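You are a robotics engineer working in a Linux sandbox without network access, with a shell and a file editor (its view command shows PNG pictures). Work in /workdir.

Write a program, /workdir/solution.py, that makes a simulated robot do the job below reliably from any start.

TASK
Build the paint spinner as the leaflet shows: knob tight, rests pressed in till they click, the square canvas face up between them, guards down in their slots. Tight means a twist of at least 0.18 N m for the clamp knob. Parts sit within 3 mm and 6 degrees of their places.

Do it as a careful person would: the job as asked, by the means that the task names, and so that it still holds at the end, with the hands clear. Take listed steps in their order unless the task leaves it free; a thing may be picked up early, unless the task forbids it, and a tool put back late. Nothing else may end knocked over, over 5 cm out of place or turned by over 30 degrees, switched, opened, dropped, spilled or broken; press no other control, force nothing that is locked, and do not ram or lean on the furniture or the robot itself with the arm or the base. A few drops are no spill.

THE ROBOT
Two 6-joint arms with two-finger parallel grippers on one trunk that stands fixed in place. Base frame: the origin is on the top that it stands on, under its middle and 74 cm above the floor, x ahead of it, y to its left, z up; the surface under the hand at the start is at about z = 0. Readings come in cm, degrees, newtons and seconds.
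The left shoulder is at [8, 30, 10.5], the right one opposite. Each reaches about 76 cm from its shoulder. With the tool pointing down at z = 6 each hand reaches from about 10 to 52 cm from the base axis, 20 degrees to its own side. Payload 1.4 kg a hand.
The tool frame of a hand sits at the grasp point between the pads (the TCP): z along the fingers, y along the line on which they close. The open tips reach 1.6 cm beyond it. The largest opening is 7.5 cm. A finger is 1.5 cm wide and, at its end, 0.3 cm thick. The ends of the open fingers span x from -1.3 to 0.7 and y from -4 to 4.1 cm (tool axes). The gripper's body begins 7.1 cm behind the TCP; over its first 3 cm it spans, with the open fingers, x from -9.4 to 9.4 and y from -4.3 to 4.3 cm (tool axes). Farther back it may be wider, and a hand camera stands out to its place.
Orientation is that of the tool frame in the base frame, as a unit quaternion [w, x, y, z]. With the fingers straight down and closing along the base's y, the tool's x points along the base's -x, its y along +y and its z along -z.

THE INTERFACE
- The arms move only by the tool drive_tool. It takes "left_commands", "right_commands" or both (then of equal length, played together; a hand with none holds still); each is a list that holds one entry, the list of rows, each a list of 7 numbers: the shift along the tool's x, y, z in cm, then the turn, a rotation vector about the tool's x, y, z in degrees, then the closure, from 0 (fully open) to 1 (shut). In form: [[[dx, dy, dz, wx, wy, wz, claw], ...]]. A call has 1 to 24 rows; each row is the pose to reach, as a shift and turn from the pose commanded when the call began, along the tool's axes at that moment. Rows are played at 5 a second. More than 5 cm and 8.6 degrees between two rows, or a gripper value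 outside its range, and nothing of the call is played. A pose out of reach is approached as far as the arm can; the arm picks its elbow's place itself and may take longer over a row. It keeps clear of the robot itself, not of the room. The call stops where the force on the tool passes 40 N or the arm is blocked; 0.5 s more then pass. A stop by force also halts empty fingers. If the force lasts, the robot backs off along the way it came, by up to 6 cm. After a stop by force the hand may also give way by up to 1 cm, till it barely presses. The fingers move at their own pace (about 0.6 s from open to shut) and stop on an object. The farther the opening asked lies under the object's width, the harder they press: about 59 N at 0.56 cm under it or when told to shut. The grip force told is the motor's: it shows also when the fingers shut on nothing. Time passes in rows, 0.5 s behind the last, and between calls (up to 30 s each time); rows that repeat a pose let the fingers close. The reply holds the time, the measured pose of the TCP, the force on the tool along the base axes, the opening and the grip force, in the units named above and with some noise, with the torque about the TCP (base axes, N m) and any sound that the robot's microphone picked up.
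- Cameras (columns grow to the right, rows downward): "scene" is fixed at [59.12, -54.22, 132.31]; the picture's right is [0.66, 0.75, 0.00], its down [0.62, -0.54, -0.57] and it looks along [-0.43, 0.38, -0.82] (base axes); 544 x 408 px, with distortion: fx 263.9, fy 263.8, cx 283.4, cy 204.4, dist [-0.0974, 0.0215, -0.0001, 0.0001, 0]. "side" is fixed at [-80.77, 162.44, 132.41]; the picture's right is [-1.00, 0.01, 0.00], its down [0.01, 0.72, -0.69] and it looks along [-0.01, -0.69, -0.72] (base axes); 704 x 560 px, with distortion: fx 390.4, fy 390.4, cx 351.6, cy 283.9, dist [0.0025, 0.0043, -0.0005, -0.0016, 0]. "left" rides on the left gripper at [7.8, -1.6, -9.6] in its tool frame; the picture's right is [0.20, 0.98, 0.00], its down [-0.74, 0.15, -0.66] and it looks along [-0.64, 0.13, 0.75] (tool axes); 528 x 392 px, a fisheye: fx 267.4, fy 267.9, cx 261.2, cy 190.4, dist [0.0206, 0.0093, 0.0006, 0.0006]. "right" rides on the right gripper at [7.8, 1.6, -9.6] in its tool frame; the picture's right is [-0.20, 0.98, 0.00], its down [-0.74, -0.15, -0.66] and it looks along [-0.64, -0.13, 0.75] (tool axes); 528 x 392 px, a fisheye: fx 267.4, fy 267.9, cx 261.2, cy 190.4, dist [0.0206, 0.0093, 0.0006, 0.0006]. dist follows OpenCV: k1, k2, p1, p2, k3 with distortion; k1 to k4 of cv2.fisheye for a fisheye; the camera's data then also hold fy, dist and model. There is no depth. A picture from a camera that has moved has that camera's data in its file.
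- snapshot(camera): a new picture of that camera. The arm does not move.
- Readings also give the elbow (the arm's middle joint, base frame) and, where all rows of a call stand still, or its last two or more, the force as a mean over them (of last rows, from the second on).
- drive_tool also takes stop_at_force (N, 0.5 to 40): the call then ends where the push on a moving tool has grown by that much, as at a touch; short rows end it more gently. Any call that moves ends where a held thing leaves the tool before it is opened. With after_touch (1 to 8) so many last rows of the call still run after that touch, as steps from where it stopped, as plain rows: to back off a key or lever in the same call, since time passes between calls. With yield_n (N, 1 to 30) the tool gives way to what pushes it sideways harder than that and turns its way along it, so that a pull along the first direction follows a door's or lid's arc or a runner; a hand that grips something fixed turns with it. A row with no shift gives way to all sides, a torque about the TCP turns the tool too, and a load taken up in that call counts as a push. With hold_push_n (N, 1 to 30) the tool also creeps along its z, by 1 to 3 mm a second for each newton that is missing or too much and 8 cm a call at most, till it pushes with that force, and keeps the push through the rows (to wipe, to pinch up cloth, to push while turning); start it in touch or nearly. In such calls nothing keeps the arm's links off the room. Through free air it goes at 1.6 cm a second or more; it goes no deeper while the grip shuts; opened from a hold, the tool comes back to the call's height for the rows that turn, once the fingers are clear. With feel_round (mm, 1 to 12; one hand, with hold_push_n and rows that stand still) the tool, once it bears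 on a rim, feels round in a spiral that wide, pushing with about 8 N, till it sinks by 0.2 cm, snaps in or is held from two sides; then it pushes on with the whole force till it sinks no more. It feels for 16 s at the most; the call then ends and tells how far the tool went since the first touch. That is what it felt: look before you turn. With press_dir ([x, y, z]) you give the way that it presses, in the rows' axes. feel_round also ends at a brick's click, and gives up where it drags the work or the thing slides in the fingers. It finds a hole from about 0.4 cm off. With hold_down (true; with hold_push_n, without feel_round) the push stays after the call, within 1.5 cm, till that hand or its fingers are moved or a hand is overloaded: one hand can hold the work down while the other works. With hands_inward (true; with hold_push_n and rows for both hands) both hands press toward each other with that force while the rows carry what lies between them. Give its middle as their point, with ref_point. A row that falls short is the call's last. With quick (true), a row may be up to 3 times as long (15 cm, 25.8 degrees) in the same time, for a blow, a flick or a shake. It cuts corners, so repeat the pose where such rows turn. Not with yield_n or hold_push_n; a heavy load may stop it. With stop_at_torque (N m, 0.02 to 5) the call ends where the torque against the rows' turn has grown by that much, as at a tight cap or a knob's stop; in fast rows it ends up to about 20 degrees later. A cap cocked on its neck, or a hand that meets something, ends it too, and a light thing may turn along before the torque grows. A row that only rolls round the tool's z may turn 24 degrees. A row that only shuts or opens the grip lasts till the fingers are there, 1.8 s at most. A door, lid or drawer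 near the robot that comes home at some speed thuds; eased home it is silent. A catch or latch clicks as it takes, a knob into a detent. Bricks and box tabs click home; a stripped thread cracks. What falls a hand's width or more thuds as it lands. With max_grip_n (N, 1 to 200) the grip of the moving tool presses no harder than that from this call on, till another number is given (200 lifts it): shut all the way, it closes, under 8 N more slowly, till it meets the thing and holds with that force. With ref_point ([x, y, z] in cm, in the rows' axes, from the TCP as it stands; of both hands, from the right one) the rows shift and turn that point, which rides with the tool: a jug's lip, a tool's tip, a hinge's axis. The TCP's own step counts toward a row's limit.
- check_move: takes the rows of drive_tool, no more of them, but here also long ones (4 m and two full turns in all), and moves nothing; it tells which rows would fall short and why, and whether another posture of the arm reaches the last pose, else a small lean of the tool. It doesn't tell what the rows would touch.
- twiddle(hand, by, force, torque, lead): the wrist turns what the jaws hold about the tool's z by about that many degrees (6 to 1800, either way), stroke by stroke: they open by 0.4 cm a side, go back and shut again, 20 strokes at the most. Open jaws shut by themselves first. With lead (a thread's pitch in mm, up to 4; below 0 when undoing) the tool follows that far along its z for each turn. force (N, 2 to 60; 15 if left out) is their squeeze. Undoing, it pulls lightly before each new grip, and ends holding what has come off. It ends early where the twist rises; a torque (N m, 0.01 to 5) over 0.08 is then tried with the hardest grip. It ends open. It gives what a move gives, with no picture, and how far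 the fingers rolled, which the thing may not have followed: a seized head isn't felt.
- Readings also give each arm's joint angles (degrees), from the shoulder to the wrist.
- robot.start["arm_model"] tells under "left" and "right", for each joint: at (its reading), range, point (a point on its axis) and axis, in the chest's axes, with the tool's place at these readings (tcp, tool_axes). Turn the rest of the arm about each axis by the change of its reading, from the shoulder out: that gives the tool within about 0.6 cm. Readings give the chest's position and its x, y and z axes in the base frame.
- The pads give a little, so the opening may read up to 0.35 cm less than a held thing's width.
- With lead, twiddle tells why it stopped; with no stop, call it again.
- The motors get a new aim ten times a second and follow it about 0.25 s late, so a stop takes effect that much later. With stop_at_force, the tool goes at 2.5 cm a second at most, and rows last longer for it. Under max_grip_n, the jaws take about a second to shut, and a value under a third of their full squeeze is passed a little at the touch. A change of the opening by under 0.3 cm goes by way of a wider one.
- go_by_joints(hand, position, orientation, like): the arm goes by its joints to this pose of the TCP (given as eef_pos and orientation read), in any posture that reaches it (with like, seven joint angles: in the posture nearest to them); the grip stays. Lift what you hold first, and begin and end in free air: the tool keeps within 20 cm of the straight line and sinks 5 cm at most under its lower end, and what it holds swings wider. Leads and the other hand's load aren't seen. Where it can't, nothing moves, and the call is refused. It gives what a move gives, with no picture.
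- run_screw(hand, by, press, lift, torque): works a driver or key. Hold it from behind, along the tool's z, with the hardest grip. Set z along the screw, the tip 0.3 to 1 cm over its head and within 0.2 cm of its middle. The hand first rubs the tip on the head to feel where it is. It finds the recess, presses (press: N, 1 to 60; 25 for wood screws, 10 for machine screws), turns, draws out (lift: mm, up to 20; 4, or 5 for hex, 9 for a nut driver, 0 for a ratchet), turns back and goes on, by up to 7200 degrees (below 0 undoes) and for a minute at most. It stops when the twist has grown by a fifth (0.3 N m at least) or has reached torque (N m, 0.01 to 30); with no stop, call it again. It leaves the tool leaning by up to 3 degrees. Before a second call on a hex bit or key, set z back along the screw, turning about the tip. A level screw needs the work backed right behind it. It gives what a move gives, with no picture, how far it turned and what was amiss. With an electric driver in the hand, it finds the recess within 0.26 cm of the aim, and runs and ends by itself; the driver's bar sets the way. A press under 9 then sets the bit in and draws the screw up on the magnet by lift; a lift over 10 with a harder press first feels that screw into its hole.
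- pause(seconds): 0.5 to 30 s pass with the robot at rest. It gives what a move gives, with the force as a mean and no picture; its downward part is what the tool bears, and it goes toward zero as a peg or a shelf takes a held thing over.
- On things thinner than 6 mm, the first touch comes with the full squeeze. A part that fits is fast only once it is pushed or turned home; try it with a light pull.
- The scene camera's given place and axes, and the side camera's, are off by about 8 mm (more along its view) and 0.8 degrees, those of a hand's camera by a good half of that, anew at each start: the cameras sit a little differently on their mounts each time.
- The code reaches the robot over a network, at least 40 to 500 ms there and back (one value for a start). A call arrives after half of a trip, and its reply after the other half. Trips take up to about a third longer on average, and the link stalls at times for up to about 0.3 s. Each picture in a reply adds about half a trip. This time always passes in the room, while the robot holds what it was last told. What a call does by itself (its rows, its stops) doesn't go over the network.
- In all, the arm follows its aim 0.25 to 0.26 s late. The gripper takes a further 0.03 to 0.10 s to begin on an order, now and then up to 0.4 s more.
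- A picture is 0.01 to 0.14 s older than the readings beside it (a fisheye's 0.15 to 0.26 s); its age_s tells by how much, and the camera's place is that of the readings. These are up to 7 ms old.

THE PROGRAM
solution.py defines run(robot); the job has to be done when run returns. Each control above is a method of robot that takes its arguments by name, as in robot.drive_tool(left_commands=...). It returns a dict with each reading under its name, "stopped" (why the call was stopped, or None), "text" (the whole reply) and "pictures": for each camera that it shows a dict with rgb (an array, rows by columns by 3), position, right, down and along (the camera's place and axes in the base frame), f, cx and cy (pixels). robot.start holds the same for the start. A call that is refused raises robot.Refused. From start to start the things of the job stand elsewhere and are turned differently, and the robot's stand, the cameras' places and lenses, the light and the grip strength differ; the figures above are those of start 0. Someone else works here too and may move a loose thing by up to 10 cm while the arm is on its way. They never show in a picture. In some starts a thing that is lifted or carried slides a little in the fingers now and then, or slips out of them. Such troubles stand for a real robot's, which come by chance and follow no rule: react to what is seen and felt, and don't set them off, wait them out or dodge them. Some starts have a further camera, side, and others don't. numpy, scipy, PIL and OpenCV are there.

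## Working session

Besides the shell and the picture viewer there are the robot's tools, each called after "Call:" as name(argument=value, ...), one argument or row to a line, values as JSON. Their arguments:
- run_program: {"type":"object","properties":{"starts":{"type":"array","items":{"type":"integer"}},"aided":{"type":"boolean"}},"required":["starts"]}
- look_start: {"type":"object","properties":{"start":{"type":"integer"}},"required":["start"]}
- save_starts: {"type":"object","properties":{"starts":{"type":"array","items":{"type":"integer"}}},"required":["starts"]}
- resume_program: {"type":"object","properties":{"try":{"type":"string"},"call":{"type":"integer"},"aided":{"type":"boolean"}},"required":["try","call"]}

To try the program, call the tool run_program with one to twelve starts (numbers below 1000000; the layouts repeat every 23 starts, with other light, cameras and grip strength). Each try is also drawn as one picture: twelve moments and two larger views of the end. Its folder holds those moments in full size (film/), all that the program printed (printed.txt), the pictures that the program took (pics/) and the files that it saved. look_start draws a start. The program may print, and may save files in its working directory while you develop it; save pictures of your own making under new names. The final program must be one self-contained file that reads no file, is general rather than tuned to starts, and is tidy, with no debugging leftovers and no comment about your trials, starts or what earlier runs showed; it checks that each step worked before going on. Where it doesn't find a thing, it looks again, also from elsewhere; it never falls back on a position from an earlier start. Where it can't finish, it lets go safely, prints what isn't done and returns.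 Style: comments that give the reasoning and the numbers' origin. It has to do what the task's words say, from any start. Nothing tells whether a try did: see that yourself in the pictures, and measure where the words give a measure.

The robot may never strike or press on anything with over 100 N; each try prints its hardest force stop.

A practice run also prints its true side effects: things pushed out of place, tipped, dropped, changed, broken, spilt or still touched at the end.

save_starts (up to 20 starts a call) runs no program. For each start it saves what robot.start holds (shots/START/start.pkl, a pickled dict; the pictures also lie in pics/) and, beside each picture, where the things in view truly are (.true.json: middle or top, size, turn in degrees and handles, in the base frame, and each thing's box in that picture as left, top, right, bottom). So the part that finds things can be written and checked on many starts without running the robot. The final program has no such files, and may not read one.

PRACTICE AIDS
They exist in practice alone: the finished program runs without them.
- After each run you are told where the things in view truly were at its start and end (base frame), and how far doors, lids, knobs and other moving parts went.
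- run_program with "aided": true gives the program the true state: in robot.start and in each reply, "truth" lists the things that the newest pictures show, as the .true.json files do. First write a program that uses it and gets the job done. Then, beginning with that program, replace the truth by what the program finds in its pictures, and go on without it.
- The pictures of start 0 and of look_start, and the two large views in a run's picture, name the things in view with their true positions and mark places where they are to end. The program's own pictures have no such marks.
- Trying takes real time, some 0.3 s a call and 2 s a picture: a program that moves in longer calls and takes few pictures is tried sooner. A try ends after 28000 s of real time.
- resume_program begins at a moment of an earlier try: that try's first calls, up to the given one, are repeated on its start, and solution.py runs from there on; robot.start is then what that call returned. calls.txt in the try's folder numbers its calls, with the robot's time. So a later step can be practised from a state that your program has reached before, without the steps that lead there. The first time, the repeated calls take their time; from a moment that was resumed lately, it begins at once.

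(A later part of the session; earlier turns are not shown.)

```bash
cd /workdir && cat dev/src/60_hands.py dev/harness.py
```

```text
# ---------------------------------------------------------------- handling

# The last 2.8 cm of a finger's gripping face, as points (x, z) of the tool frame.
PAD = grid(np.arange(-3, 0.56, 0.05), np.arange(-1.2, 1.61, 0.05))
PAD = PAD[PAD[:, 0] > -0.72 - 0.89 * (1.4 - PAD[:, 1]).clip(0)]
# How far the fingers reach down a part's sides: to 1.5 mm and more above its underside.
BITE = {BEARING: 0.66, SPACER: 1.1, HUB: 1.9, BLACK_ARM: 0.95, ORANGE_ARM: 0.95, KNOB: 1.4, REST: 1.25, GUARD: 2.6}
# How far it is lifted straight: out of its hole or stand and over what lies about.
LIFT = {GUARD: 6.0, CANVAS: 2.5}
# From how far the hand comes in, and goes out, along its fingers.
APPROACH = {CANVAS: 4.6, GUARD: 4.0}
# The height of the point that meets the pin or the hole first.
MOUTH = {ORANGE_ARM: 0.6, REST: -0.9}
NO_LOAD = np.zeros((0, 4))


def symmetries(kind):
    return turn(2, np.arange(0, 360, 15 if kind.is_round else 360 / kind.turns))


def grip_width(kind):
    return kind.size[2 if kind is CANVAS else 1]


def side_grasps(kind):
    """Tool poses that grip a part across its y axis, and what speaks against each. The tool may
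    lean about that axis, since the wrist's stop rules out an upright tool far from the shoulder."""
    options = []
    # An arm is held beside its notch, where the other arm is to lie, best with the notch in view.
    places = {0: 0} if kind.is_round else {3: 0, 4.5: 0.4, 6.2: 1, 7.5: 2, -3.4: 1.5, -5.5: 2, -7.4: 3}
    if kind is GUARD:
        places = {x: (x / 6) ** 2 for x in np.arange(-9, 9.1, 1.5)}
    for lean in range(-84, 91, 6):
        tool = hand_down(0, lean)
        pad = PAD @ tool[:3, [0, 2]].T
        low = pad[:, 2].min()
        offset = [-pad[pad[:, 2] < low + BITE[kind], 0].mean(), 0, kind.size[2] - BITE[kind] - low]
        if kind.is_round and not -36 <= lean <= 48:
            offset = kind.middle - place(tool, [-0.15, 0, 1.1])
        options += [(shift([x, 0, 0]) @ shift(offset) @ tool, cost + ((lean - 6) / (45 if kind is GUARD else 22)) ** 2)
                    for x, cost in places.items()]
    tools, costs = map(np.array, zip(*options))
    return tools, tools, tools, costs


def canvas_grasps():
    """The canvas is wider than the hand opens, so it is gripped by its thickness, beside the middle
    of an edge, where a rest will be. Near the bench the hand has to dip; the canvas then tips by as
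    much when the fingers shut. Where it has to dip over the rests too, the far edge is set down first."""
    options = []
    for side, (along, slant), roll, dip, last_dip in itertools.product(
            (-1, 1), [(4, -15), (4, 0), (4.2, 15), (4.6, 30), (5.1, 45)], (-90, 90), range(4, 25, 4), (0, 2.5, 5, 8)):
        at = upright([-5.1, side * along, 0.9], -side * slant)
        taking, holding, leaving = (at @ hand_down(0, 90 - d) @ turn(2, roll) @ shift([0.6, 0, -0.3]) for d in (dip, 0, last_dip))
        rests = place(leaving @ inverse(holding) @ symmetries(CANVAS), [6.35, 0, 0])
        options.append((taking, holding, shift(-rests[:, 2].min() * UP) @ leaving, (dip / 12) ** 2 + (last_dip / 4) ** 2))
    return map(np.array, zip(*options))


class Seat:
    """Where a part may end: `places` in the frame of the bench under its `carrier` (a built-in thing, or else
    the base), what speaks against each, and the `depth` that it slides down from where it first meets it."""

    def __init__(self, bench, carrier, places, depth, costs=0.0):
        self.bench, self.carrier, self.places, self.depth = bench, carrier, places.reshape(-1, 4, 4), depth
        self.costs = np.zeros(len(self.places)) + costs

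    @property
    def frame(self):
        return flattened(self.carrier.pose) if self.carrier else self.bench.base


class Hold:
    """How a part is to be taken and where to, and then how it sits in the hand. `taking`, `holding` and
    `leaving` are the tool's poses relative to the part before the grip, in it and after it."""

    def __init__(self, arm, thing, source, grasp, opening, way_out, seat, spot, cost):
        self.arm, self.thing, self.kind, self.source = arm, thing, thing.kind, source
        self.taking, self.holding, self.leaving = grasp
        self.opening, self.way_out, self.seat, self.spot, self.cost = opening, way_out, seat, spot, cost
        self.in_tool = inverse(self.holding)
        self.in_camera = inverse(arm.mount()) @ self.in_tool
        self.mouth = MOUTH.get(self.kind, 0) * UP

    @property
    def pose(self):
        return self.arm.tool() @ self.in_tool

    @property
    def goal(self):
        """The part's pose when the fingers are to open."""
        return self.seat.frame @ self.spot @ self.leaving @ inverse(self.holding)

    @property
    def height(self):
        return place(self.pose, self.mouth)[2] - place(self.goal, self.mouth)[2]

    def tool_at(self, height):
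        return shift(height * UP) @ self.goal @ inverse(self.in_tool)


class Hands(Bench):
    """Takes parts up, carries them and brings them over their places."""

    def strain(self, arm, tools, opening, ignore=()):
        """What speaks against each series of tool poses: joints near their stops, things near the
        hand. At a series' first pose the fingertips may all but touch the ground."""
        q = arm.joints_for(tools)
        room = room_in_joints(q).min(-1)
        costs, good = np.full(room.shape, np.inf), room > 2
        if good.any():
            gaps = arm.clearance(q[good], opening, NO_LOAD, ("clutter", "other arm", *ignore))
            costs[good] = np.where(gaps.min(1) > 0.05, 3 * ramp(gaps[:, 1:].min(1), 0.7, 0) ** 2, np.inf)
        return costs + 2 * ramp(room, 9, 2) ** 2 + (np.nan_to_num(q[..., 0, 4:] / [80, 200]) ** 2).sum(-1)

    def way_out(self, thing):
        """The shift that frees a part: straight up, or aslant from under an overhang."""
        balls, lift = thing.kind.balls(), LIFT.get(thing.kind, 3.0)
        ways = np.array([UP] + [hand_down(0, 180 - slant, yaw)[:3, 2] for slant, yaw in grid([30, 55], range(0, 360, 30))])
        points = place(thing.pose, balls[:, :3]) + ways[:, None, None] * lift * np.array([0.55, 0.8, 1])[:, None, None]
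        gaps = np.min([solid.distance(points) - balls[:, 3] for name, solid in self.solids.items()
                       if not name.startswith((thing.name, "clutter", "stand"))], 0).min((1, 2))
        return lift * ways[0 if gaps[0] > 0.35 else gaps.argmax()]

    def plan_hold(self, thing, seat, arms=None):
        """The best way to take a thing so that the same hand can lower it into its seat, or None."""
        kind, best, back = thing.kind, None, shift(-APPROACH.get(thing.kind, 3.0) / 2 * UP)
        taking, holding, leaving, costs = canvas_grasps() if kind is CANVAS else side_grasps(kind)
        sources = thing.pose @ symmetries(kind)
        if kind.reversible and tilt(thing.pose) > 60:
            sources = np.vstack([sources, kind.turned_over(sources)])
        width, way_out = grip_width(kind), self.way_out(thing)
        for arm in arms or (self.right, self.left):
            at = seat.frame @ seat.places[:, None] @ leaving
            series = [at, shift(0.6 * UP) @ at, at @ back @ back, shift((seat.depth + 2.5) * UP) @ at]
            placing = self.strain(arm, np.stack(series, 2), width + 1, [thing.name]) + seat.costs[:, None]
            # The right hand does the work where it can, so that the left one is free to watch.
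            later = placing.min(0) + costs + (arm is self.left and kind is not GUARD)
            usable = np.flatnonzero(later < min(later.min() + 9, best.cost if best else np.inf))
            for spare, cost in ((2.2, 0), (1.1, 0.6), (0.6, 2)) if len(usable) else ():
                if best and best.cost < later.min() + cost:
                    break
                at = sources[:, None] @ taking[usable]
                series = [at, shift(0.6 * UP * (kind is not CANVAS)) @ at, at @ back, at @ back @ back]
                total = self.strain(arm, np.stack(series, 2), width + spare) + later[usable] + cost
                good = np.isfinite(total)
                lifted = shift(np.outer([0, 0.2, 0.6, 1], way_out)) @ at[good][:, None]
                total[good] += 0.5 * self.strain(arm, lifted, width - 0.3, [thing.name])
                i, j = np.unravel_index(total.argmin(), total.shape)
                if total[i, j] < (best.cost if best else np.inf):
                    k = usable[j]
                    best = Hold(arm, thing, sources[i], (taking[k], holding[k], leaving[k]), width + spare, way_out,
                                seat, seat.places[placing[:, k].argmin()], total[i, j])
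        return best

    def sight_loose(self, hold, reach):
        """Where the part lies as this hand's camera sees it, which cancels the errors of the hand's pose."""
        kind, view, screens = hold.kind, hold.arm.look(), self.screens(hold.kind.name)
        slant = 0.02 if tilt(hold.source) < 5 else 2
        spread = [0.5, 0.5, 0.15 if slant < 1 else 0.5, slant, slant, 0.01 if kind.is_round else 3]
        starts = [shift([x, y, 0]) @ hold.source for x, y in grid(*[[0, -reach, reach]] * 2)]
        pose, score = max((fit_part(kind, start, [view], spread, (8, 5, 3, 2), screens) for start in starts),
                          key=lambda fit: fit[1] - 0.05 * norm(fit[0][:3, 3] - hold.source[:3, 3]))
        # One picture tells little of the distance, so the part is slid along the line of sight to its known height.
        sight = place(pose, kind.middle) - view.eye
        if slant > 1:
            pose = shift(sight * (place(hold.source, kind.middle) - view.eye - sight)[2] / sight[2]) @ pose
        note('sight', kind.name, score, pose[:3, 3] - hold.source[:3, 3])
        if score < 0.28:
            raise Lost(f"the {kind.name} is no longer where it was")
        hold.source = pose

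    def take(self, hold):
        arm, kind, width = hold.arm, hold.kind, grip_width(hold.kind)
        tool = hold.source @ hold.taking
        self.go(arm, arm.joints_for(tool @ shift(-APPROACH.get(kind, 3.0) * UP)), hold.opening, 3, [arm.joints_for(tool)])
        arm.accept_position()
        self.sight_loose(hold, 0.5)
        for _ in range(3):
            tool = hold.source @ hold.taking
            arm.straight(tool, 0.7, 3)
            arm.settle(tool, UP, 0.1, 2)
            self.sight_loose(hold, 0.25)
            if norm(place(hold.source @ hold.taking, UP) - place(arm.tool(), UP)) < 0.25:
                break
        found = inverse(hold.source) @ arm.tool()
        if kind is CANVAS:
            arm.straight(shift(-8 * tool[2, 2] * UP) @ arm.tool(arm.aim), 0.4, 2, 0, max_grip_n=10)
        if abs(arm.grip(0, 50) - width + 0.1) > 0.4:
            raise Lost(f"the fingers shut to {arm.width} cm on the {kind.name}")
        # The pads centre the part and square it between them; along them it stays as it was found.
        off = untwist(inverse(hold.taking) @ found) * [1, 0, 1, 0, 1, 0]
        hold.in_tool = inverse(hold.holding @ twist(off))
        hold.in_camera = inverse(arm.mount()) @ hold.in_tool
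        note('gripped', arm.width, off)
        self.put(hold.thing, None)
        balls = kind.balls()
        arm.load = np.c_[place(hold.in_tool, balls[:, :3]), balls[:, 3]]
        arm.straight(shift(hold.way_out) @ arm.tool(arm.aim), 0.8, 1)
        self.check_grip(hold)

    @staticmethod
    def check_grip(hold):
        if abs(hold.arm.width - grip_width(hold.kind) + 0.1) > min(0.4, grip_width(hold.kind) / 2):
            raise Lost(f"the {hold.kind.name} has slipped from the fingers")

    def look_anchored(self, arm):
        """A picture whose camera pose is set right by the marks on the tray, if it shows enough of them."""
        view = arm.look()
        sighting = sight_base(view, self.base)
        if not sighting:
            guess = guess_base(view)
            sighting = guess is not None and sight_base(view, flattened(guess), (1, 0.5), 7)
        if sighting:
            off = place(view.pose @ sighting.seen, MARK_POINTS) - place(self.base, MARK_POINTS)
            note('anchor', arm.hand, sighting.marks, off.mean(0))
            if norm(off[:, :2]).max() > 0.5 and sighting.marks >= 7:
                self.move_base(view.pose @ sighting.seen)
            view.pose, view.doubt = self.base @ inverse(sighting.seen), 0.04
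        return view

    def post_watcher(self, arm, points):
        """Puts a hand where its camera sees `points` past the other hand, and from another side than that does."""
        middle, screens = points.mean(0), self.screens() + [arm.other]
        marks = place(self.base, MARK_POINTS)
        other_sight = unit((arm.other.tool() @ arm.other.mount())[:3, 3] - middle)
        q, eyes = self.camera_postures(arm, middle, 24, 50)
        q, eyes = np.vstack([arm.q, q]), np.vstack([(arm.tool() @ arm.mount())[:3, 3], eyes])
        merit = (norm(np.cross(unit(eyes - middle), other_sight)) - norm(eyes - middle) / 40
                 - 0.7 * unit(eyes - middle)[:, 2] ** 2 - np.abs(q - arm.q).max(1) / 600
                 - 2 * ramp(arm.other.gap_to(*arm.balls(q)), 8, 3))
        merit[0] += 0.35
        for i, camera in enumerate(arm.tool(q) @ arm.mount()):
            shown = self.narrow_view[arm].shows(points, camera)
            sharp = ramp(self.sharpness(self.narrow_view[arm], camera, marks), 2.5, 5)
            for wanted, worth in ((points, 2 * shown), (marks, 1.2 * sharp)):
                merit[i] += np.mean(worth * ~np.any([screen.hides(eyes[i], wanted) for screen in screens], 0))
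        if merit.argmax():
            arm.travel(q[merit.argmax()], 0.5, 3)

    def refit(self, thing, views, screens=()):
        """Follows a built-in part that may have shifted or turned a little. Returns how well it fits."""
        kind = GUARD_FACE if thing.kind is GUARD else thing.kind
        screens = [*screens, *self.screens(kind.name), *(self.solids[other.name] for other in self.built(KNOB, REST)
                                                         if other is not thing)]
        pose, score = fit_part(kind, thing.pose, views, [0.25, 0.25, 0.2, 1, 1, 0.01 if kind.is_round else 5], (8, 5, 3, 2), screens)
        note('refit', kind.name, score, rel(self, pose), tell(thing.kind))
        if score > 0.25:
            self.put(thing, pose)
        return score

    def sight_held(self, hold, views):
        """Measures how the part sits in the hand; views[0] is that hand's own."""
        kind, start = GUARD_FACE if hold.kind is GUARD else hold.kind, views[0].pose @ hold.in_camera
        across = np.abs(hold.in_tool[1, :3])
        spread = np.r_[0.25 - 0.12 * across, 1 + 3 * across] * [1, 1, 1, 1, 1, 0.01 if kind.is_round else 1]
        pose, score = fit_part(kind, start, views, spread, (8, 5, 3, 2, 1.5), self.screens() + [hold.arm])
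        note('held', kind.name, score, untwist(inverse(start) @ pose), rel(self, pose), tell(hold.kind))
        hold.in_camera, hold.in_tool = inverse(views[0].pose) @ pose, inverse(hold.arm.tool()) @ pose
        return score

    def bring(self, hold, height):
        """Moves the held part through free air till its mouth is exactly over its place."""
        hold.arm.straight(hold.tool_at(height), 0.7, 3)
        hold.arm.settle(hold.tool_at(height), place(hold.in_tool, hold.mouth), 0.05)

    def slide(self, hold, height, step=0.4, **options):
        """Takes the held part straight down or up."""
        arm = hold.arm
        tool = arm.tool(arm.aim)
        way = place(hold.goal, hold.mouth) + height * UP - place(tool @ hold.in_tool, hold.mouth)
        stopped = arm.straight(shift(way) @ tool, step, 2, **options)
        note('slide', height, rel(self, hold.pose), sense(arm), tell(hold.kind))
        return stopped

    def carry(self, hold):
        """Carries the part over its place and posts the other hand to watch."""
        arm, corners = hold.arm, hold.kind.balls()[:, :3]
        self.go(arm, arm.joints_for(hold.tool_at(hold.seat.depth + 2.5)), None, 2, [arm.joints_for(hold.tool_at(0))])
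        self.check_grip(hold)
        arm.accept_position()
        self.post_watcher(arm.other, place(shift(-UP) @ hold.pose, self.rng.permutation(corners)[:16]))

    def aim(self, hold):
        views = [self.look_anchored(arm) for arm in (hold.arm, hold.arm.other)]
        self.sight_held(hold, views)
        if hold.seat.carrier and hold.height > hold.seat.depth + 1.5:
            body = Solid(hold.pose @ shift(hold.kind.middle), hold.kind.size / 2)
            self.refit(hold.seat.carrier, views, [hold.arm, body])

    def insert(self, hold):
        arm, depth = hold.arm, hold.seat.depth
        self.aim(hold)
        self.bring(hold, depth + 0.5)
        self.aim(hold)
        self.bring(hold, depth + 0.3)
        checkpoint('hover ' + hold.kind.name, self, hold)
        self.slide(hold, depth - 0.6)
        if hold.height > depth - 0.3 or FEEL:
            arm.send(np.array([arm.command] * 2), hold_push_n=6, feel_round=4)
            note('felt', rel(self, hold.pose), sense(arm), tell(hold.kind))
            arm.send(np.array([arm.command] * 2))
            note('still', rel(self, hold.pose), sense(arm), tell(hold.kind))

    def lower(self, hold):
        self.slide(hold, -0.4)
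        self.slide(hold, hold.height + 0.1)

    def let_go(self, hold):
        arm, kind = hold.arm, hold.kind
        arm.grip(grip_width(kind) + 1.2)
        arm.load = NO_LOAD
        arm.straight(arm.tool(arm.aim) @ shift(-APPROACH.get(kind, 3.0) * UP), 0.8, 2)
        arm.accept_position()

# ======================= development harness (not in the final program)
import pickle as _pk, time as _tm, traceback as _tb
np.set_printoptions(precision=2, suppress=True, linewidth=170)
class Rec:
    def __init__(s, robot):
        s._r = robot; s.start = robot.start; s.Refused = robot.Refused; s.log = []; s.truth = {}; s.time = 0; s.n = s.n0 = 0; s.last_truth = []; s.real = {}
        s._note('start', {}, robot.start)
    def _note(s, n, k, r):
        s.time = r.get('time', s.time)
        if r.get('truth'):
            s.last_truth = r['truth']
            for t in r['truth']:
                L = s.truth.setdefault(t['name'], [])
                L[:] = [u for u in L if norm(np.subtract(u['centre'], t['centre'])) > 1.5] + [t]
        c = dict(r); c['pictures'] = {h: dict(p, rgb=cv2.imencode('.png', p['rgb'])[1]) for h, p in r.get('pictures', {}).items()}
        s.log.append((n, k, c))
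    def __getattr__(s, n):
        def f(**k):
            t = _tm.time(); s.n += 1
            try: r = getattr(s._r, n)(**k)
            except s._r.Refused as e:
                s.log.append((n, k, {'refused': str(e)})); raise
            s.real[n] = s.real.get(n, 0) + _tm.time() - t
            s._note(n, k, r)
            if r.get('stopped'): note('stopped:', r['stopped'][:150])
            for l in r.get('text', '').split('\n'):
                if n != 'snapshot' and not l.startswith(('time', 'left_', 'right_', 'chest', 'head', 'stopped', 'left joints', 'right joints', 'hardest', 'stops so')): note('text:', l[:300])
            return r
        return f
REC = None
def note(*a): print('[%d %.0fs]' % (REC.n, REC.time) if REC else '', *[round(float(x), 2) if isinstance(x, (float, np.floating)) else x for x in a], file=_NOTES, flush=True)
import sys as _sys
_NOTES = _sys.stdout
class _P(_pk.Pickler):
    def persistent_id(s, o):
        if isinstance(o, Rec): return 'REC'
        if isinstance(o, Kind): return [k for k, v in globals().items() if v is o][0]
        if isinstance(o, type) and globals().get(o.__name__) is o: return o.__name__
class _U(_pk.Unpickler):
    def persistent_load(s, n): return globals()[n]
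def checkpoint(label, b, *more):
    note('CHECKPOINT', label)
    if hasattr(type(REC._r), 'is_replay'): return
    keep = b.views, b.sightings; b.views, b.sightings = [], {a: [] for a in b.arms}
    _P(open('state%d.pkl' % REC.n, 'wb')).dump((REC.n, REC.truth, b, more)); b.views, b.sightings = keep
def restore(path):
    REC.n, REC.truth, b, more = _U(open('/workdir/runs/%s/state%d.pkl' % path, 'rb')).load(); REC.n0 = REC.n
    return (b, *more)
TN={'bearing':'ball bearing','spacer':'brass spacer','hub':'spinner hub','black arm':'black spinner arm','orange arm':'orange spinner arm','knob':'clamp knob','rest':'canvas rest','canvas':'square canvas','guard':'splash guard'}
def tell(*kinds):
    if 'spinner base' not in REC.truth: return ''
    tb=REC.truth['spinner base'][-1]; B=inverse(upright([*tb['centre'][:2],0],tb['yaw']+90)); out=''
    for kind in kinds:
      for t in REC.last_truth:
        p=place(B,np.array(t['centre']))
        if t['name']==TN[kind.name] and norm(p[:2])<15: out+=' | %s %.1f,%.1f z%s y%d t%d'%(kind.name[:3],*p[:2],t['foot_top_z'][0],wrap(t['yaw']-tb['yaw']-90),t['tilt'])
    return out
def rel(b,P): return '(%.2f %.2f %.2f t%.1f y%.1f)'%(*untwist(inverse(b.base)@P)[:3],tilt(P),heading((inverse(b.base)@P)[:3,0]))
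def sense(arm): return 'F%d,%d,%d M%.2f w%.2f'%(*arm.force.round(0),arm.reply[arm.hand+'_wrist_torque'][2],arm.width)
_run = run
def run(robot):
    global REC, _NOTES
    live = not hasattr(type(robot), 'is_replay')
    if live: _NOTES = open('notes.txt', 'w')
    REC = Rec(robot); t = _tm.time(); c = _tm.process_time()
    try: _run(REC)
    except Exception:
        if not live: raise
        print(_tb.format_exc().splitlines()[-1][-150:]); note(_tb.format_exc())
    note('real', round(_tm.time() - t), 'cpu', round(_tm.process_time() - c), {k: round(v) for k, v in REC.real.items()})
    if live: _pk.dump(REC.log, open('log.pkl', 'wb'))
```

```bash
cd /workdir && grep -v "anchor\|CHECKPOINT" runs/019_start7/notes.txt | cut -c1-220 | head -150
```

```text
[355 778s] more 10 F3,1,3 M0.19 w3.07  | kno -0.1,-0.1 z7.7 y97 t1 | bla -0.1,-0.2 z6.5 y-54 t1 | hub -0.1,-0.1 z2.9 y102 t1
[356 779s] more 20 F3,1,4 M0.30 w3.07  | kno -0.2,-0.1 z7.7 y88 t1 | bla -0.2,-0.2 z6.5 y-58 t1 | hub -0.1,-0.1 z2.9 y99 t1
[357 781s] more 30 F0,0,1 M0.35 w3.07  | kno -0.2,-0.1 z7.7 y80 t1 | bla -0.2,-0.1 z6.5 y-60 t1 | hub -0.2,-0.1 z2.9 y96 t1
[358 782s] more 40 F3,1,4 M0.42 w3.07  | kno -0.2,-0.1 z7.6 y71 t1 | bla -0.2,-0.1 z6.4 y-63 t1 | hub -0.2,-0.1 z2.8 y91 t1
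[364 789s] refit black arm 0.38 (0.12 -0.23 6.16 t1.8 y-53.5)  | bla -0.1,-0.2 z6.5 y-53 t0
[364 789s] refit orange arm 0.7 (0.05 -0.23 6.37 t0.5 y-144.0)  | ora -0.1,-0.2 z6.5 y-144 t0
[364 789s] == rest 115 right 0.0 [ 0.1   0.   -0.99] [-0.33  0.    2.  ] 5.0 (-4.09 5.46 8.00 t0.0 y21.5)
[366 795s] sight rest 0.84 [ 0.02 -0.05  0.06]
[370 801s] sight rest 0.82 [0.05 0.05 0.09]
[371 803s] gripped 2.64 [ 0.03 -0.    0.08 -0.    0.18 -0.  ]
[380 826s] held rest 0.69 [-0.07  0.   -0.02 -0.79 -0.3   0.  ] (-5.20 4.29 11.12 t1.3 y20.9)  | res -5.2,4.4 z10.2 y145 t1
[380 826s] refit black arm 0.54 (0.02 -0.22 6.41 t1.4 y-52.6)  | bla -0.1,-0.2 z6.5 y-53 t0
[385 832s] held rest 0.61 [ 0.06 -0.   -0.03 -0.03 -0.28 -0.  ] (-4.23 5.44 8.79 t0.3 y22.8)  | res -4.2,5.5 z7.9 y146 t0
[388 838s] slide 0.3 (-4.18 5.42 8.37 t0.5 y21.7) F0,0,1 M-0.05 w2.64  | res -4.2,5.5 z7.5 y146 t1
[388 838s] A (-4.18 5.42 8.37 t0.5 y21.7) F0,0,1 M-0.05 w2.64  | bla -0.1,0.0 z6.3 y-51 t1
[389 840s] slide 0 (-4.29 5.48 8.02 t0.8 y21.7) F0,1,1 M-0.04 w2.64  | res -4.3,5.6 z7.2 y146 t1
[389 840s] B (-4.29 5.48 8.02 t0.8 y21.7) F0,1,1 M-0.04 w2.64  | bla -0.2,0.1 z5.9 y-51 t4
[392 845s] wiggled (-4.30 5.44 7.92 t0.6 y21.7) F1,1,1 M0.04 w2.64  | bla -0.2,0.2 z5.7 y-50 t6
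[393 846s] slide -0.7 (-4.40 5.57 7.40 t1.1 y21.8) F2,2,6 M0.01 w2.64  | res -4.4,5.7 z6.6 y146 t1
[393 846s] C (-4.40 5.57 7.40 t1.1 y21.8) F2,2,6 M0.01 w2.64  | bla -0.4,0.4 z5.1 y-50 t10
[394 848s] slide 0 (-4.30 5.56 8.06 t0.9 y21.8) F-2,-1,-1 M0.00 w2.64  | res -4.3,5.6 z7.2 y146 t1
[394 848s] D (-4.30 5.56 8.06 t0.9 y21.8) F-2,-1,-1 M0.00 w2.64  | bla -0.3,0.2 z5.9 y-51 t5
[400 852s] refit rest 0.04 (-4.39 5.49 7.70 t0.2 y22.4)  | res -5.5,4.4 z0.8 y74 t90
[400 852s] refit orange arm 0.87 (0.06 -0.08 6.53 t0.7 y-142.7)  | ora -0.0,-0.1 z6.5 y-143 t0
[400 852s] refit black arm 0.52 (0.01 -0.09 6.43 t1.5 y-51.2)  | bla -0.0,-0.1 z6.5 y-52 t0
[400 852s] == rest 117 right 0.08 [ 0.21  0.   -0.98] [-0.38  0.    2.03] 5.0 (4.45 -5.60 8.00 t0.0 y-6.2)
[402 859s] sight rest 0.85 [ 0.1  -0.06  0.12]
[404 862s] sight rest 0.82 [-0.03  0.02  0.06]
[405 863s] gripped 2.64 [ 0.01  0.    0.05 -0.   -0.24 -0.  ]
[411 876s] held rest 0.69 [-0.08  0.01  0.09 -0.53 -1.24 -0.  ] (3.28 -6.03 11.93 t1.5 y-6.4)  | res 3.3,-6.1 z11.0 y116 t0 | res -5.5,4.4 z0.8 y74 t90
[411 876s] refit black arm 0.76 (-0.13 -0.01 6.48 t0.8 y-51.2)  | bla -0.0,-0.1 z6.5 y-52 t0
[415 880s] held rest 0.64 [ 0.02  0.01 -0.03  0.02  0.4   0.  ] (4.34 -5.51 8.84 t0.4 y-6.5)  | res 4.3,-5.5 z7.9 y116 t1 | res -5.5,4.4 z0.8 y74 t90
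[418 886s] slide 0.3 (4.27 -5.52 8.39 t0.0 y-5.8) F3,0,1 M-0.04 w2.64  | res 4.3,-5.5 z7.4 y117 t1 | res -5.5,4.4 z0.8 y74 t90
[418 886s] A (4.27 -5.52 8.39 t0.0 y-5.8) F3,0,1 M-0.04 w2.64  | bla -0.0,-0.1 z6.2 y-55 t2
[419 888s] slide 0 (4.42 -5.53 8.07 t0.3 y-5.6) F4,0,2 M0.00 w2.64  | res 4.4,-5.5 z7.1 y117 t1 | res -5.5,4.4 z0.8 y74 t90
[419 888s] B (4.42 -5.53 8.07 t0.3 y-5.6) F4,0,2 M0.00 w2.64  | bla 0.1,-0.3 z5.8 y-54 t5
[422 893s] wiggled (4.23 -5.62 8.06 t0.1 y-5.7) F1,0,0 M0.00 w2.64  | bla 0.1,-0.3 z5.7 y-55 t6
[423 895s] slide -0.7 (4.48 -5.59 7.53 t0.5 y-5.7) F2,-1,5 M-0.02 w2.64  | res 4.5,-5.5 z6.6 y117 t1 | res -5.5,4.4 z0.8 y74 t90
[423 895s] C (4.48 -5.59 7.53 t0.5 y-5.7) F2,-1,5 M-0.02 w2.64  | bla 0.3,-0.4 z5.1 y-54 t10
[424 897s] slide 0 (4.37 -5.58 8.14 t0.3 y-5.7) F-2,-1,-2 M-0.01 w2.64  | res 4.3,-5.5 z7.2 y117 t1 | res -5.5,4.4 z0.8 y74 t90
[424 897s] D (4.37 -5.58 8.14 t0.3 y-5.7) F-2,-1,-2 M-0.01 w2.64  | bla 0.1,-0.3 z5.9 y-54 t5
[430 901s] refit orange arm 0.91 (-0.06 -0.09 6.48 t0.6 y-144.7)  | ora -0.0,-0.1 z6.5 y-145 t0
[430 901s] refit rest 0.05 (4.03 -5.53 8.11 t0.0 y-6.2)  | res 10.7,-1.3 z0.3 y88 t37 | res -5.5,4.4 z0.8 y74 t90
[430 901s] refit black arm 0.72 (-0.04 -0.06 6.49 t0.3 y-53.9)  | bla -0.0,-0.1 z6.5 y-54 t0
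[430 901s] == rest 116 right 0.08 [ 0.21  0.   -0.98] [-0.38  0.    2.03] 5.0 (5.80 3.89 8.00 t0.0 y20.3)
[432 907s] sight rest 0.88 [ 0.03 -0.04  0.11]
[436 913s] sight rest 0.92 [0.12 0.06 0.07]
[437 915s] gripped 2.64 [ 0.07 -0.    0.14  0.   -0.27 -0.  ]
[444 931s] held rest 0.44 [ 0.2  -0.01 -0.18 -0.75 -0.98 -0.  ] (5.18 2.96 11.61 t1.5 y19.9)  | res 10.7,-1.3 z0.3 y88 t37 | res -5.5,4.4 z0.8 y74 t90 | res 4.9,2.9 z10.9 y144 t1
[444 931s] refit orange arm 0.63 (0.02 -0.10 6.44 t0.8 y-144.8)  | ora -0.0,-0.1 z6.5 y-145 t0
[448 935s] held rest 0.49 [-0.08  0.01  0.04 -0.11  0.82  0.  ] (5.83 3.90 8.90 t0.9 y20.3)  | res 10.7,-1.3 z0.3 y88 t37 | res -5.5,4.4 z0.8 y74 t90 | res 5.6,3.8 z8.1 y145 t1
[454 946s] slide 0.3 (5.81 3.92 8.39 t0.2 y20.2) F0,0,0 M0.04 w2.64  | res 10.7,-1.3 z0.2 y88 t37 | res -5.5,4.4 z0.8 y74 t90 | res 5.6,3.8 z7.6 y145 t0
[454 946s] A (5.81 3.92 8.39 t0.2 y20.2) F0,0,0 M0.04 w2.64  | ora 0.1,0.1 z6.4 y-144 t1
[455 948s] slide 0 (5.96 3.94 8.03 t0.1 y20.1) F3,0,1 M0.03 w2.64  | res 10.7,-1.3 z0.2 y88 t37 | res -5.5,4.4 z0.8 y74 t90 | res 5.8,3.9 z7.3 y145 t0
[455 948s] B (5.96 3.94 8.03 t0.1 y20.1) F3,0,1 M0.03 w2.64  | ora 0.2,0.1 z5.9 y-144 t4
[458 953s] wiggled (5.93 4.11 8.02 t0.4 y20.1) F-1,-1,-1 M0.03 w2.64  | ora 0.2,0.1 z5.9 y-143 t4
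[459 955s] slide -0.7 (6.01 4.14 7.56 t0.5 y20.1) F1,0,2 M-0.01 w2.64  | res 10.7,-1.3 z0.2 y88 t37 | res -5.5,4.4 z0.8 y74 t90 | res 5.8,4.0 z6.8 y145 t1
[459 955s] C (6.01 4.14 7.56 t0.5 y20.1) F1,0,2 M-0.01 w2.64  | ora 0.4,0.2 z5.4 y-143 t8
[460 957s] slide 0 (5.87 4.09 7.90 t0.5 y20.1) F0,0,-2 M0.01 w2.64  | res 10.7,-1.3 z0.2 y88 t37 | res -5.5,4.4 z0.8 y74 t90 | res 5.7,4.0 z7.1 y145 t1
[460 957s] D (5.87 4.09 7.90 t0.5 y20.1) F0,0,-2 M0.01 w2.64  | ora 0.2,0.1 z5.7 y-143 t6
[466 961s] refit orange arm 0.62 (0.09 -0.00 6.50 t0.7 y-143.0)  | ora -0.1,-0.1 z6.5 y-143 t0
[466 961s] refit rest 0.17 (5.60 4.18 8.22 t1.4 y20.2)  | res 10.7,-1.3 z0.2 y88 t37 | res -5.5,4.4 z0.8 y74 t90 | res 6.0,4.6 z6.8 y138 t31
[466 961s] refit black arm 0.2 (-0.02 0.08 6.36 t0.5 y-53.1)  | bla -0.1,-0.1 z6.5 y-52 t0
[474 980s] inspect rest 118 0.92 [ 21.63 -51.84   2.01] 0.02
[474 980s] == rest 118 right 0.0 [ 0.1   0.   -0.99] [-0.33  0.    2.  ] 5.0 (-5.67 -4.35 8.00 t0.0 y7.0)
[476 986s] sight rest 0.93 [ 0.16 -0.07  0.13]
[480 992s] sight rest 0.9 [ 0.01 -0.01  0.07]
[481 993s] gripped 2.64 [-0.02 -0.    0.09 -0.    0.01 -0.  ]
[487 1004s] held rest 0.8 [-0.11  0.01  0.11 -0.1  -1.34  0.  ] (-6.86 -5.54 11.05 t1.6 y6.7)  | res -5.5,4.4 z0.8 y74 t90 | res -6.9,-5.4 z10.1 y147 t1 | res 6.0,4.6 z6.8 y138 t31
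[487 1004s] refit orange arm 0.9 (-0.07 -0.08 6.49 t0.5 y-142.9)  | ora -0.1,-0.1 z6.5 y-143 t0
[493 1012s] BASE MOVED [-0.18  0.42  0.04 -0.19  0.19  0.33]
[493 1012s] held rest 0.78 [ 0.18  0.06 -0.12 -0.82  0.59  0.  ] (-5.47 -4.74 8.96 t1.3 y6.8)  | res 10.7,-1.3 z0.2 y88 t37 | res -5.5,4.4 z0.8 y74 t90 | res -5.8,-4.3 z8.1 y147 t1 | res 6.0,4.6 z6.8 y138 t31
[495 1017s] slide 0.3 (-5.97 -4.45 8.30 t0.2 y7.4) F2,0,1 M-0.04 w2.64  | res 10.7,-1.3 z0.2 y88 t37 | res -5.5,4.4 z0.8 y74 t90 | res -6.3,-4.1 z7.5 y148 t1 | res 5.9,4.5 z7.1 y138 t29
[495 1017s] A (-5.97 -4.45 8.30 t0.2 y7.4) F2,0,1 M-0.04 w2.64  | ora -0.1,-0.1 z6.2 y-143 t2
[496 1018s] slide 0 (-6.05 -4.45 7.99 t0.2 y7.5) F-1,0,1 M-0.07 w2.64  | res 10.7,-1.3 z0.2 y88 t37 | res -5.5,4.4 z0.8 y74 t90 | res -6.4,-4.1 z7.2 y148 t1 | res 5.7,4.3 z7.5 y138 t26
[496 1018s] B (-6.05 -4.45 7.99 t0.2 y7.5) F-1,0,1 M-0.07 w2.64  | ora -0.2,-0.2 z5.9 y-144 t4
[499 1024s] wiggled (-6.00 -4.45 7.98 t0.2 y7.6) F-1,0,0 M-0.04 w2.64  | ora -0.2,-0.2 z5.8 y-144 t5
[500 1026s] slide -0.7 (-6.26 -4.49 7.36 t0.7 y7.6) F0,0,4 M0.00 w2.64  | res 10.7,-1.3 z0.2 y88 t37 | res -5.5,4.4 z0.8 y74 t90 | res -6.5,-4.1 z6.5 y148 t1 | res 5.3,4.0 z8.2 y138 t21
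[500 1026s] C (-6.26 -4.49 7.36 t0.7 y7.6) F0,0,4 M0.00 w2.64  | ora -0.5,-0.3 z5.2 y-144 t9
[501 1027s] slide 0 (-5.98 -4.39 8.11 t0.2 y7.7) F0,0,-1 M-0.02 w2.64  | res 10.7,-1.3 z0.2 y88 t37 | res -5.5,4.4 z0.8 y74 t90 | res -6.3,-4.1 z7.2 y148 t1 | res 5.8,4.3 z7.3 y138 t27
[501 1027s] D (-5.98 -4.39 8.11 t0.2 y7.7) F0,0,-1 M-0.02 w2.64  | ora -0.2,-0.2 z6.0 y-144 t4
[507 1031s] refit orange arm 0.91 (-0.03 -0.07 6.52 t0.0 y-143.4)  | ora 0.0,0.0 z6.5 y-144 t0
[507 1031s] refit rest 0.06 (-5.92 -4.42 8.16 t0.2 y7.1)  | res 10.7,-1.3 z0.2 y88 t37 | res -5.5,4.4 z0.8 y74 t90 | res 6.1,4.6 z6.8 y137 t30
[507 1031s] refit black arm 0.54 (-0.02 -0.06 6.48 t0.3 y-52.5)  | bla -0.0,-0.1 z6.5 y-53 t0
[507 1031s] pinch 1.13 left [ 0.96 -0.28 -0.05] (-4.28 5.41 8.00 t0.0 y22.4)
[514 1100s] pinched 10 F-1,2,0 M-0.06 w1.29  | res 10.7,-1.3 z0.2 y88 t37 | res -5.5,4.4 z0.8 y74 t90 | res 6.8,3.8 z6.8 y136 t26 | ora 0.3,-0.3 z6.2 y-145 t8
[515 1101s] pinched 20 F-2,2,0 M-0.09 w1.22  | res 10.7,-1.3 z0.2 y88 t37 | res -5.5,4.4 z0.8 y74 t90 | res 6.7,4.0 z6.9 y136 t25 | ora 0.3,-0.3 z6.4 y-145 t7
[516 1102s] pinched 30 F-1,1,0 M0.03 w1.19  | res 10.7,-1.3 z0.2 y88 t37 | res -5.5,4.4 z0.8 y74 t90 | res 6.7,4.0 z6.9 y136 t25 | ora 0.2,-0.3 z6.4 y-145 t6
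[517 1103s] pinched 45 F-3,5,0 M-0.13 w1.16  | res 10.7,-1.3 z0.2 y88 t37 | res -5.5,4.4 z0.8 y74 t90 | res 6.6,4.0 z6.9 y136 t25 | ora 0.2,-0.3 z6.4 y-145 t5
[518 1104s] pinched 200 F-3,6,0 M-0.07 w1.16  | res 10.7,-1.3 z0.2 y88 t37 | res -5.5,4.4 z0.8 y74 t90 | res 6.6,4.0 z7.0 y136 t25 | ora 0.2,-0.3 z6.5 y-145 t5
[522 1108s] refit black arm 0.0 (-0.02 -0.06 6.48 t0.3 y-52.5)  | bla -0.0,-0.1 z6.5 y-54 t0
[522 1108s] refit orange arm 0.81 (-0.01 -0.06 6.58 t0.6 y-144.8)  | ora 0.0,0.0 z6.5 y-145 t0
[522 1108s] refit rest 0.05 (-4.20 5.59 7.93 t0.3 y22.4)  | res 10.7,-1.3 z0.2 y88 t37 | res 6.3,4.4 z7.0 y136 t24
[522 1108s] refit rest 0.0 (4.30 -5.53 8.00 t0.0 y-6.2)  | res 10.7,-1.3 z0.2 y88 t37 | res 6.3,4.4 z7.0 y136 t24
[522 1108s] refit rest 0.4 (5.99 3.85 7.76 t0.5 y20.2)  | res 10.7,-1.3 z0.2 y88 t37 | res 6.3,4.4 z7.0 y136 t24
[522 1108s] refit rest 0.05 (-5.89 -4.51 7.69 t0.1 y7.1)  | res 10.7,-1.3 z0.2 y88 t37 | res 6.3,4.4 z7.0 y136 t24
[522 1108s] pinch 1.57 right [ 0.67  0.74 -0.05] (4.30 -5.53 8.00 t0.0 y-6.2)
[528 1122s] pinched 10 F0,0,0 M0.08 w1.32  | res 10.7,-1.3 z0.2 y88 t37 | res -5.5,4.4 z0.8 y74 t90 | res 4.9,-0.5 z0.7 y34 t90 | ora -0.1,0.4 z6.9 y-151 t6
[529 1123s] pinched 20 F0,-1,0 M0.04 w1.22  | res 10.7,-1.3 z0.2 y88 t37 | res -5.5,4.4 z0.8 y74 t90 | res -7.9,-9.2 z0.7 y34 t90 | ora -0.1,0.4 z7.2 y-151 t4
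[530 1124s] pinched 30 F2,-1,0 M0.06 w1.19  | res 10.7,-1.3 z0.2 y88 t37 | res -5.5,4.4 z0.8 y74 t90 | res -8.5,-9.7 z1.1 y9 t90 | ora -0.1,0.4 z7.2 y-151 t4
[531 1125s] pinched 45 F0,-1,0 M0.07 w1.16  | res 10.7,-1.3 z0.2 y88 t37 | res -5.5,4.4 z0.8 y74 t90 | res -8.5,-9.7 z1.1 y9 t90 | ora -0.1,0.3 z7.3 y-151 t4
[532 1126s] pinched 200 F-1,-1,0 M0.01 w1.16  | res 10.7,-1.3 z0.2 y88 t37 | res -5.5,4.4 z0.8 y74 t90 | res -8.5,-9.7 z1.1 y9 t90 | ora -0.1,0.3 z7.3 y-151 t4
[536 1130s] refit black arm 0.26 (-0.11 -0.29 6.24 t1.2 y-51.2)  | bla -0.1,0.0 z6.5 y-60 t0
[536 1130s] refit orange arm 0.58 (-0.06 -0.25 6.54 t0.8 y-146.0)  | ora -0.1,0.0 z6.5 y-151 t0
[536 1130s] refit rest 0.06 (-4.29 5.42 8.14 t0.3 y22.4)  | res 10.7,-1.3 z0.2 y88 t37 | res -5.5,4.4 z0.8 y74 t90 | res -8.5,-9.7 z1.1 y9 t90
[536 1130s] refit rest 0.06 (4.16 -5.57 7.94 t0.3 y-6.2)  | res 10.7,-1.3 z0.2 y88 t37 | res -5.5,4.4 z0.8 y74 t90 | res -8.5,-9.7 z1.1 y9 t90
[536 1130s] refit rest 0.07 (-5.96 -4.42 8.04 t0.5 y7.1)  | res 10.7,-1.3 z0.2 y88 t37 | res -5.5,4.4 z0.8 y74 t90 | res -8.5,-9.7 z1.1 y9 t90
[536 1130s] refit rest 0.06 (5.97 3.85 7.60 t0.2 y20.2)  | res 10.7,-1.3 z0.2 y88 t37 | res -5.5,4.4 z0.8 y74 t90 | res -8.5,-9.7 z1.1 y9 t90
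[536 1130s] pinch 3.56 left [ 0.84 -0.52 -0.16] (5.99 3.85 7.76 t0.5 y20.2)
[543 1200s] pinched 10 F0,1,0 M0.02 w1.45  | res 10.7,-1.3 z0.2 y88 t37 | res -5.5,4.4 z0.8 y74 t90 | res -8.5,-9.7 z1.1 y9 t90 | ora -0.1,-0.6 z5.7 y-150 t10
[544 1201s] pinched 20 F0,1,0 M0.02 w1.25  | res 10.7,-1.3 z0.2 y88 t37 | res -5.5,4.4 z0.8 y74 t90 | res -8.5,-9.7 z1.1 y9 t90 | ora 0.2,-0.5 z6.4 y-148 t10
[545 1202s] pinched 30 F0,2,0 M-0.05 w1.19  | res 10.7,-1.3 z0.2 y88 t37 | res -5.5,4.4 z0.8 y74 t90 | res -8.5,-9.7 z1.1 y9 t90 | ora 0.3,-0.5 z6.5 y-147 t10
[546 1203s] pinched 45 F0,2,0 M-0.04 w1.16  | res 10.7,-1.3 z0.2 y88 t37 | res -5.5,4.4 z0.8 y74 t90 | res -8.5,-9.7 z1.1 y9 t90 | ora 0.3,-0.5 z6.5 y-147 t10
[547 1204s] pinched 200 F0,2,0 M-0.05 w1.16  | res 10.7,-1.3 z0.2 y88 t37 | res -5.5,4.4 z0.8 y74 t90 | res -8.5,-9.7 z1.1 y9 t90 | ora 0.3,-0.5 z6.5 y-147 t10
[551 1208s] refit black arm 0.28 (-0.29 -0.28 6.36 t0.5 y-51.5)  | bla -0.1,0.0 z6.5 y-57 t0
[551 1208s] refit orange arm 0.44 (0.16 -0.23 6.48 t1.7 y-144.0)  | ora -0.1,0.0 z6.5 y-148 t0
[551 1208s] refit rest 0.06 (-4.39 5.45 8.01 t0.2 y22.4)  | res -5.5,4.4 z0.8 y74 t90
[551 1208s] refit rest 0.0 (4.30 -5.53 8.00 t0.0 y-6.2)  | res -5.5,4.4 z0.8 y74 t90
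[551 1208s] refit rest 0.0 (-5.82 -4.43 8.00 t0.0 y7.1)  | res -5.5,4.4 z0.8 y74 t90
[551 1208s] refit rest 0.05 (5.86 3.99 7.94 t0.7 y20.2)  | res -5.5,4.4 z0.8 y74 t90
[551 1208s] pinch 1.0 left [ 0.91 -0.41 -0.05] (-5.82 -4.43 8.00 t0.0 y7.1)
[557 1223s] pinched 10 F-1,1,1 M0.01 w1.29  | res 10.7,-1.3 z0.2 y88 t37 | res -8.5,-9.7 z1.1 y9 t90 | ora 0.5,0.1 z5.2 y-149 t9
[558 1224s] pinched 20 F0,0,0 M0.06 w1.29  | res 10.7,-1.3 z0.2 y88 t37 | res -8.5,-9.7 z1.1 y9 t90 | ora 0.4,0.1 z5.3 y-149 t9
[559 1225s] pinched 30 F-1,0,0 M0.06 w1.25  | res 10.7,-1.3 z0.2 y88 t37 | res -8.5,-9.7 z1.1 y9 t90 | ora 0.4,-0.0 z5.4 y-149 t8
[560 1226s] pinched 45 F-1,0,0 M0.09 w1.16  | res 10.7,-1.3 z0.2 y88 t37 | res -8.5,-9.7 z1.1 y9 t90 | ora 0.3,-0.1 z6.6 y-149 t5
[561 1227s] pinched 200 F-1,1,0 M0.05 w1.16  | res 10.7,-1.3 z0.2 y88 t37 | res -8.5,-9.7 z1.1 y9 t90 | ora 0.3,-0.1 z6.5 y-149 t5
[565 1231s] refit black arm 0.39 (-0.24 -0.43 6.48 t0.8 y-53.2)  | bla -0.2,-0.1 z6.5 y-58 t0
[565 1231s] refit orange arm 0.64 (-0.15 -0.14 6.56 t0.4 y-148.8)  | ora -0.2,-0.1 z6.5 y-149 t0
[565 1231s] refit rest 0.03 (-4.39 5.60 8.02 t0.2 y22.4)  | res -5.5,4.4 z0.8 y74 t90 | res -8.5,-9.7 z1.1 y9 t90
[565 1231s] refit rest 0.09 (4.30 -5.59 7.78 t0.4 y-6.2)  | res -5.5,4.4 z0.8 y74 t90 | res -8.5,-9.7 z1.1 y9 t90
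[565 1231s] refit rest 0.06 (-5.94 -4.53 8.11 t0.2 y7.1)  | res -5.5,4.4 z0.8 y74 t90 | res -8.5,-9.7 z1.1 y9 t90
[565 1231s] refit rest 0.06 (6.11 3.68 7.49 t0.6 y20.2)  | res -5.5,4.4 z0.8 y74 t90 | res -8.5,-9.7 z1.1 y9 t90
[565 1231s] best canvas (-0.03 -0.03 9.52 t2.5 y60.0)
[565 1231s] == canvas 104 right 7.55 [ 0.91  0.24 -0.34] [-5.53 -3.69  1.  ] 4.0 (-0.22 -0.21 9.78 t5.0 y31.2)
[568 1246s] sight canvas 0.82 [-0.04 -0.06 -0.17]
[570 1250s] sight canvas 0.81 [-0.05  0.1   0.03]
[572 1254s] gripped 1.75 [-0.05  0.   -0.03  0.   -0.25  0.  ]
[580 1284s] held canvas 0.84 [-0.29  0.2   0.08  0.06 -0.45  1.21] (-1.28 -0.25 12.93 t4.7 y32.1)  | can -1.3,-0.1 z12.4 y-58 t4
[580 1284s] refit orange arm 0.92 (-0.17 -0.12 6.47 t0.1 y-148.7)  | ora -0.2,-0.1 z6.5 y-149 t0
[586 1292s] held canvas 0.88 [-0.01  0.04  0.   -0.11  0.01 -0.03] (-0.25 -0.10 11.49 t5.3 y31.2)  | can -0.3,0.0 z11.0 y-59 t5
[591 1302s] slide 0.6 (-0.31 -0.15 10.55 t5.7 y30.9) F-1,-1,1 M0.01 w1.75  | can -0.3,-0.1 z10.0 y-59 t5
[592 1304s] slide -0.4 (-0.35 -0.15 9.62 t5.7 y30.9) F0,-1,1 M0.01 w1.75  | can -0.3,-0.1 z9.0 y-59 t5
[593 1305s] slide -0.07 (-0.26 -0.19 9.93 t5.7 y30.9) F1,0,-3 M0.01 w1.75  | can -0.2,-0.1 z9.3 y-59 t5
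[597 1309s] refit orange arm 0.78 (0.01 -0.25 6.38 t0.2 y-147.6)  | ora -0.1,-0.1 z6.5 y-149 t0
[597 1309s] refit canvas 0.3 (-0.28 -0.23 9.39 t3.4 y25.2)  | can -1.8,-1.6 z7.4 y-66 t7
[597 1309s] refit black arm 0.28 (-0.05 -0.57 6.41 t0.9 y-57.5)  | bla -0.1,-0.1 z6.5 y-58 t0
[597 1309s] guards 0 [np.float64(3.8)]
[597 1309s] == guard 100 left 3.8 [ 0.91  0.   -0.41] [-6.28  0.   11.55] 2.6 (11.80 0.00 1.30 t0.0 y-90.0)
[600 1318s] sight guard 0.09 [ 0.25  0.31 -0.03]
[600 1318s] Traceback (most recent call last):
```

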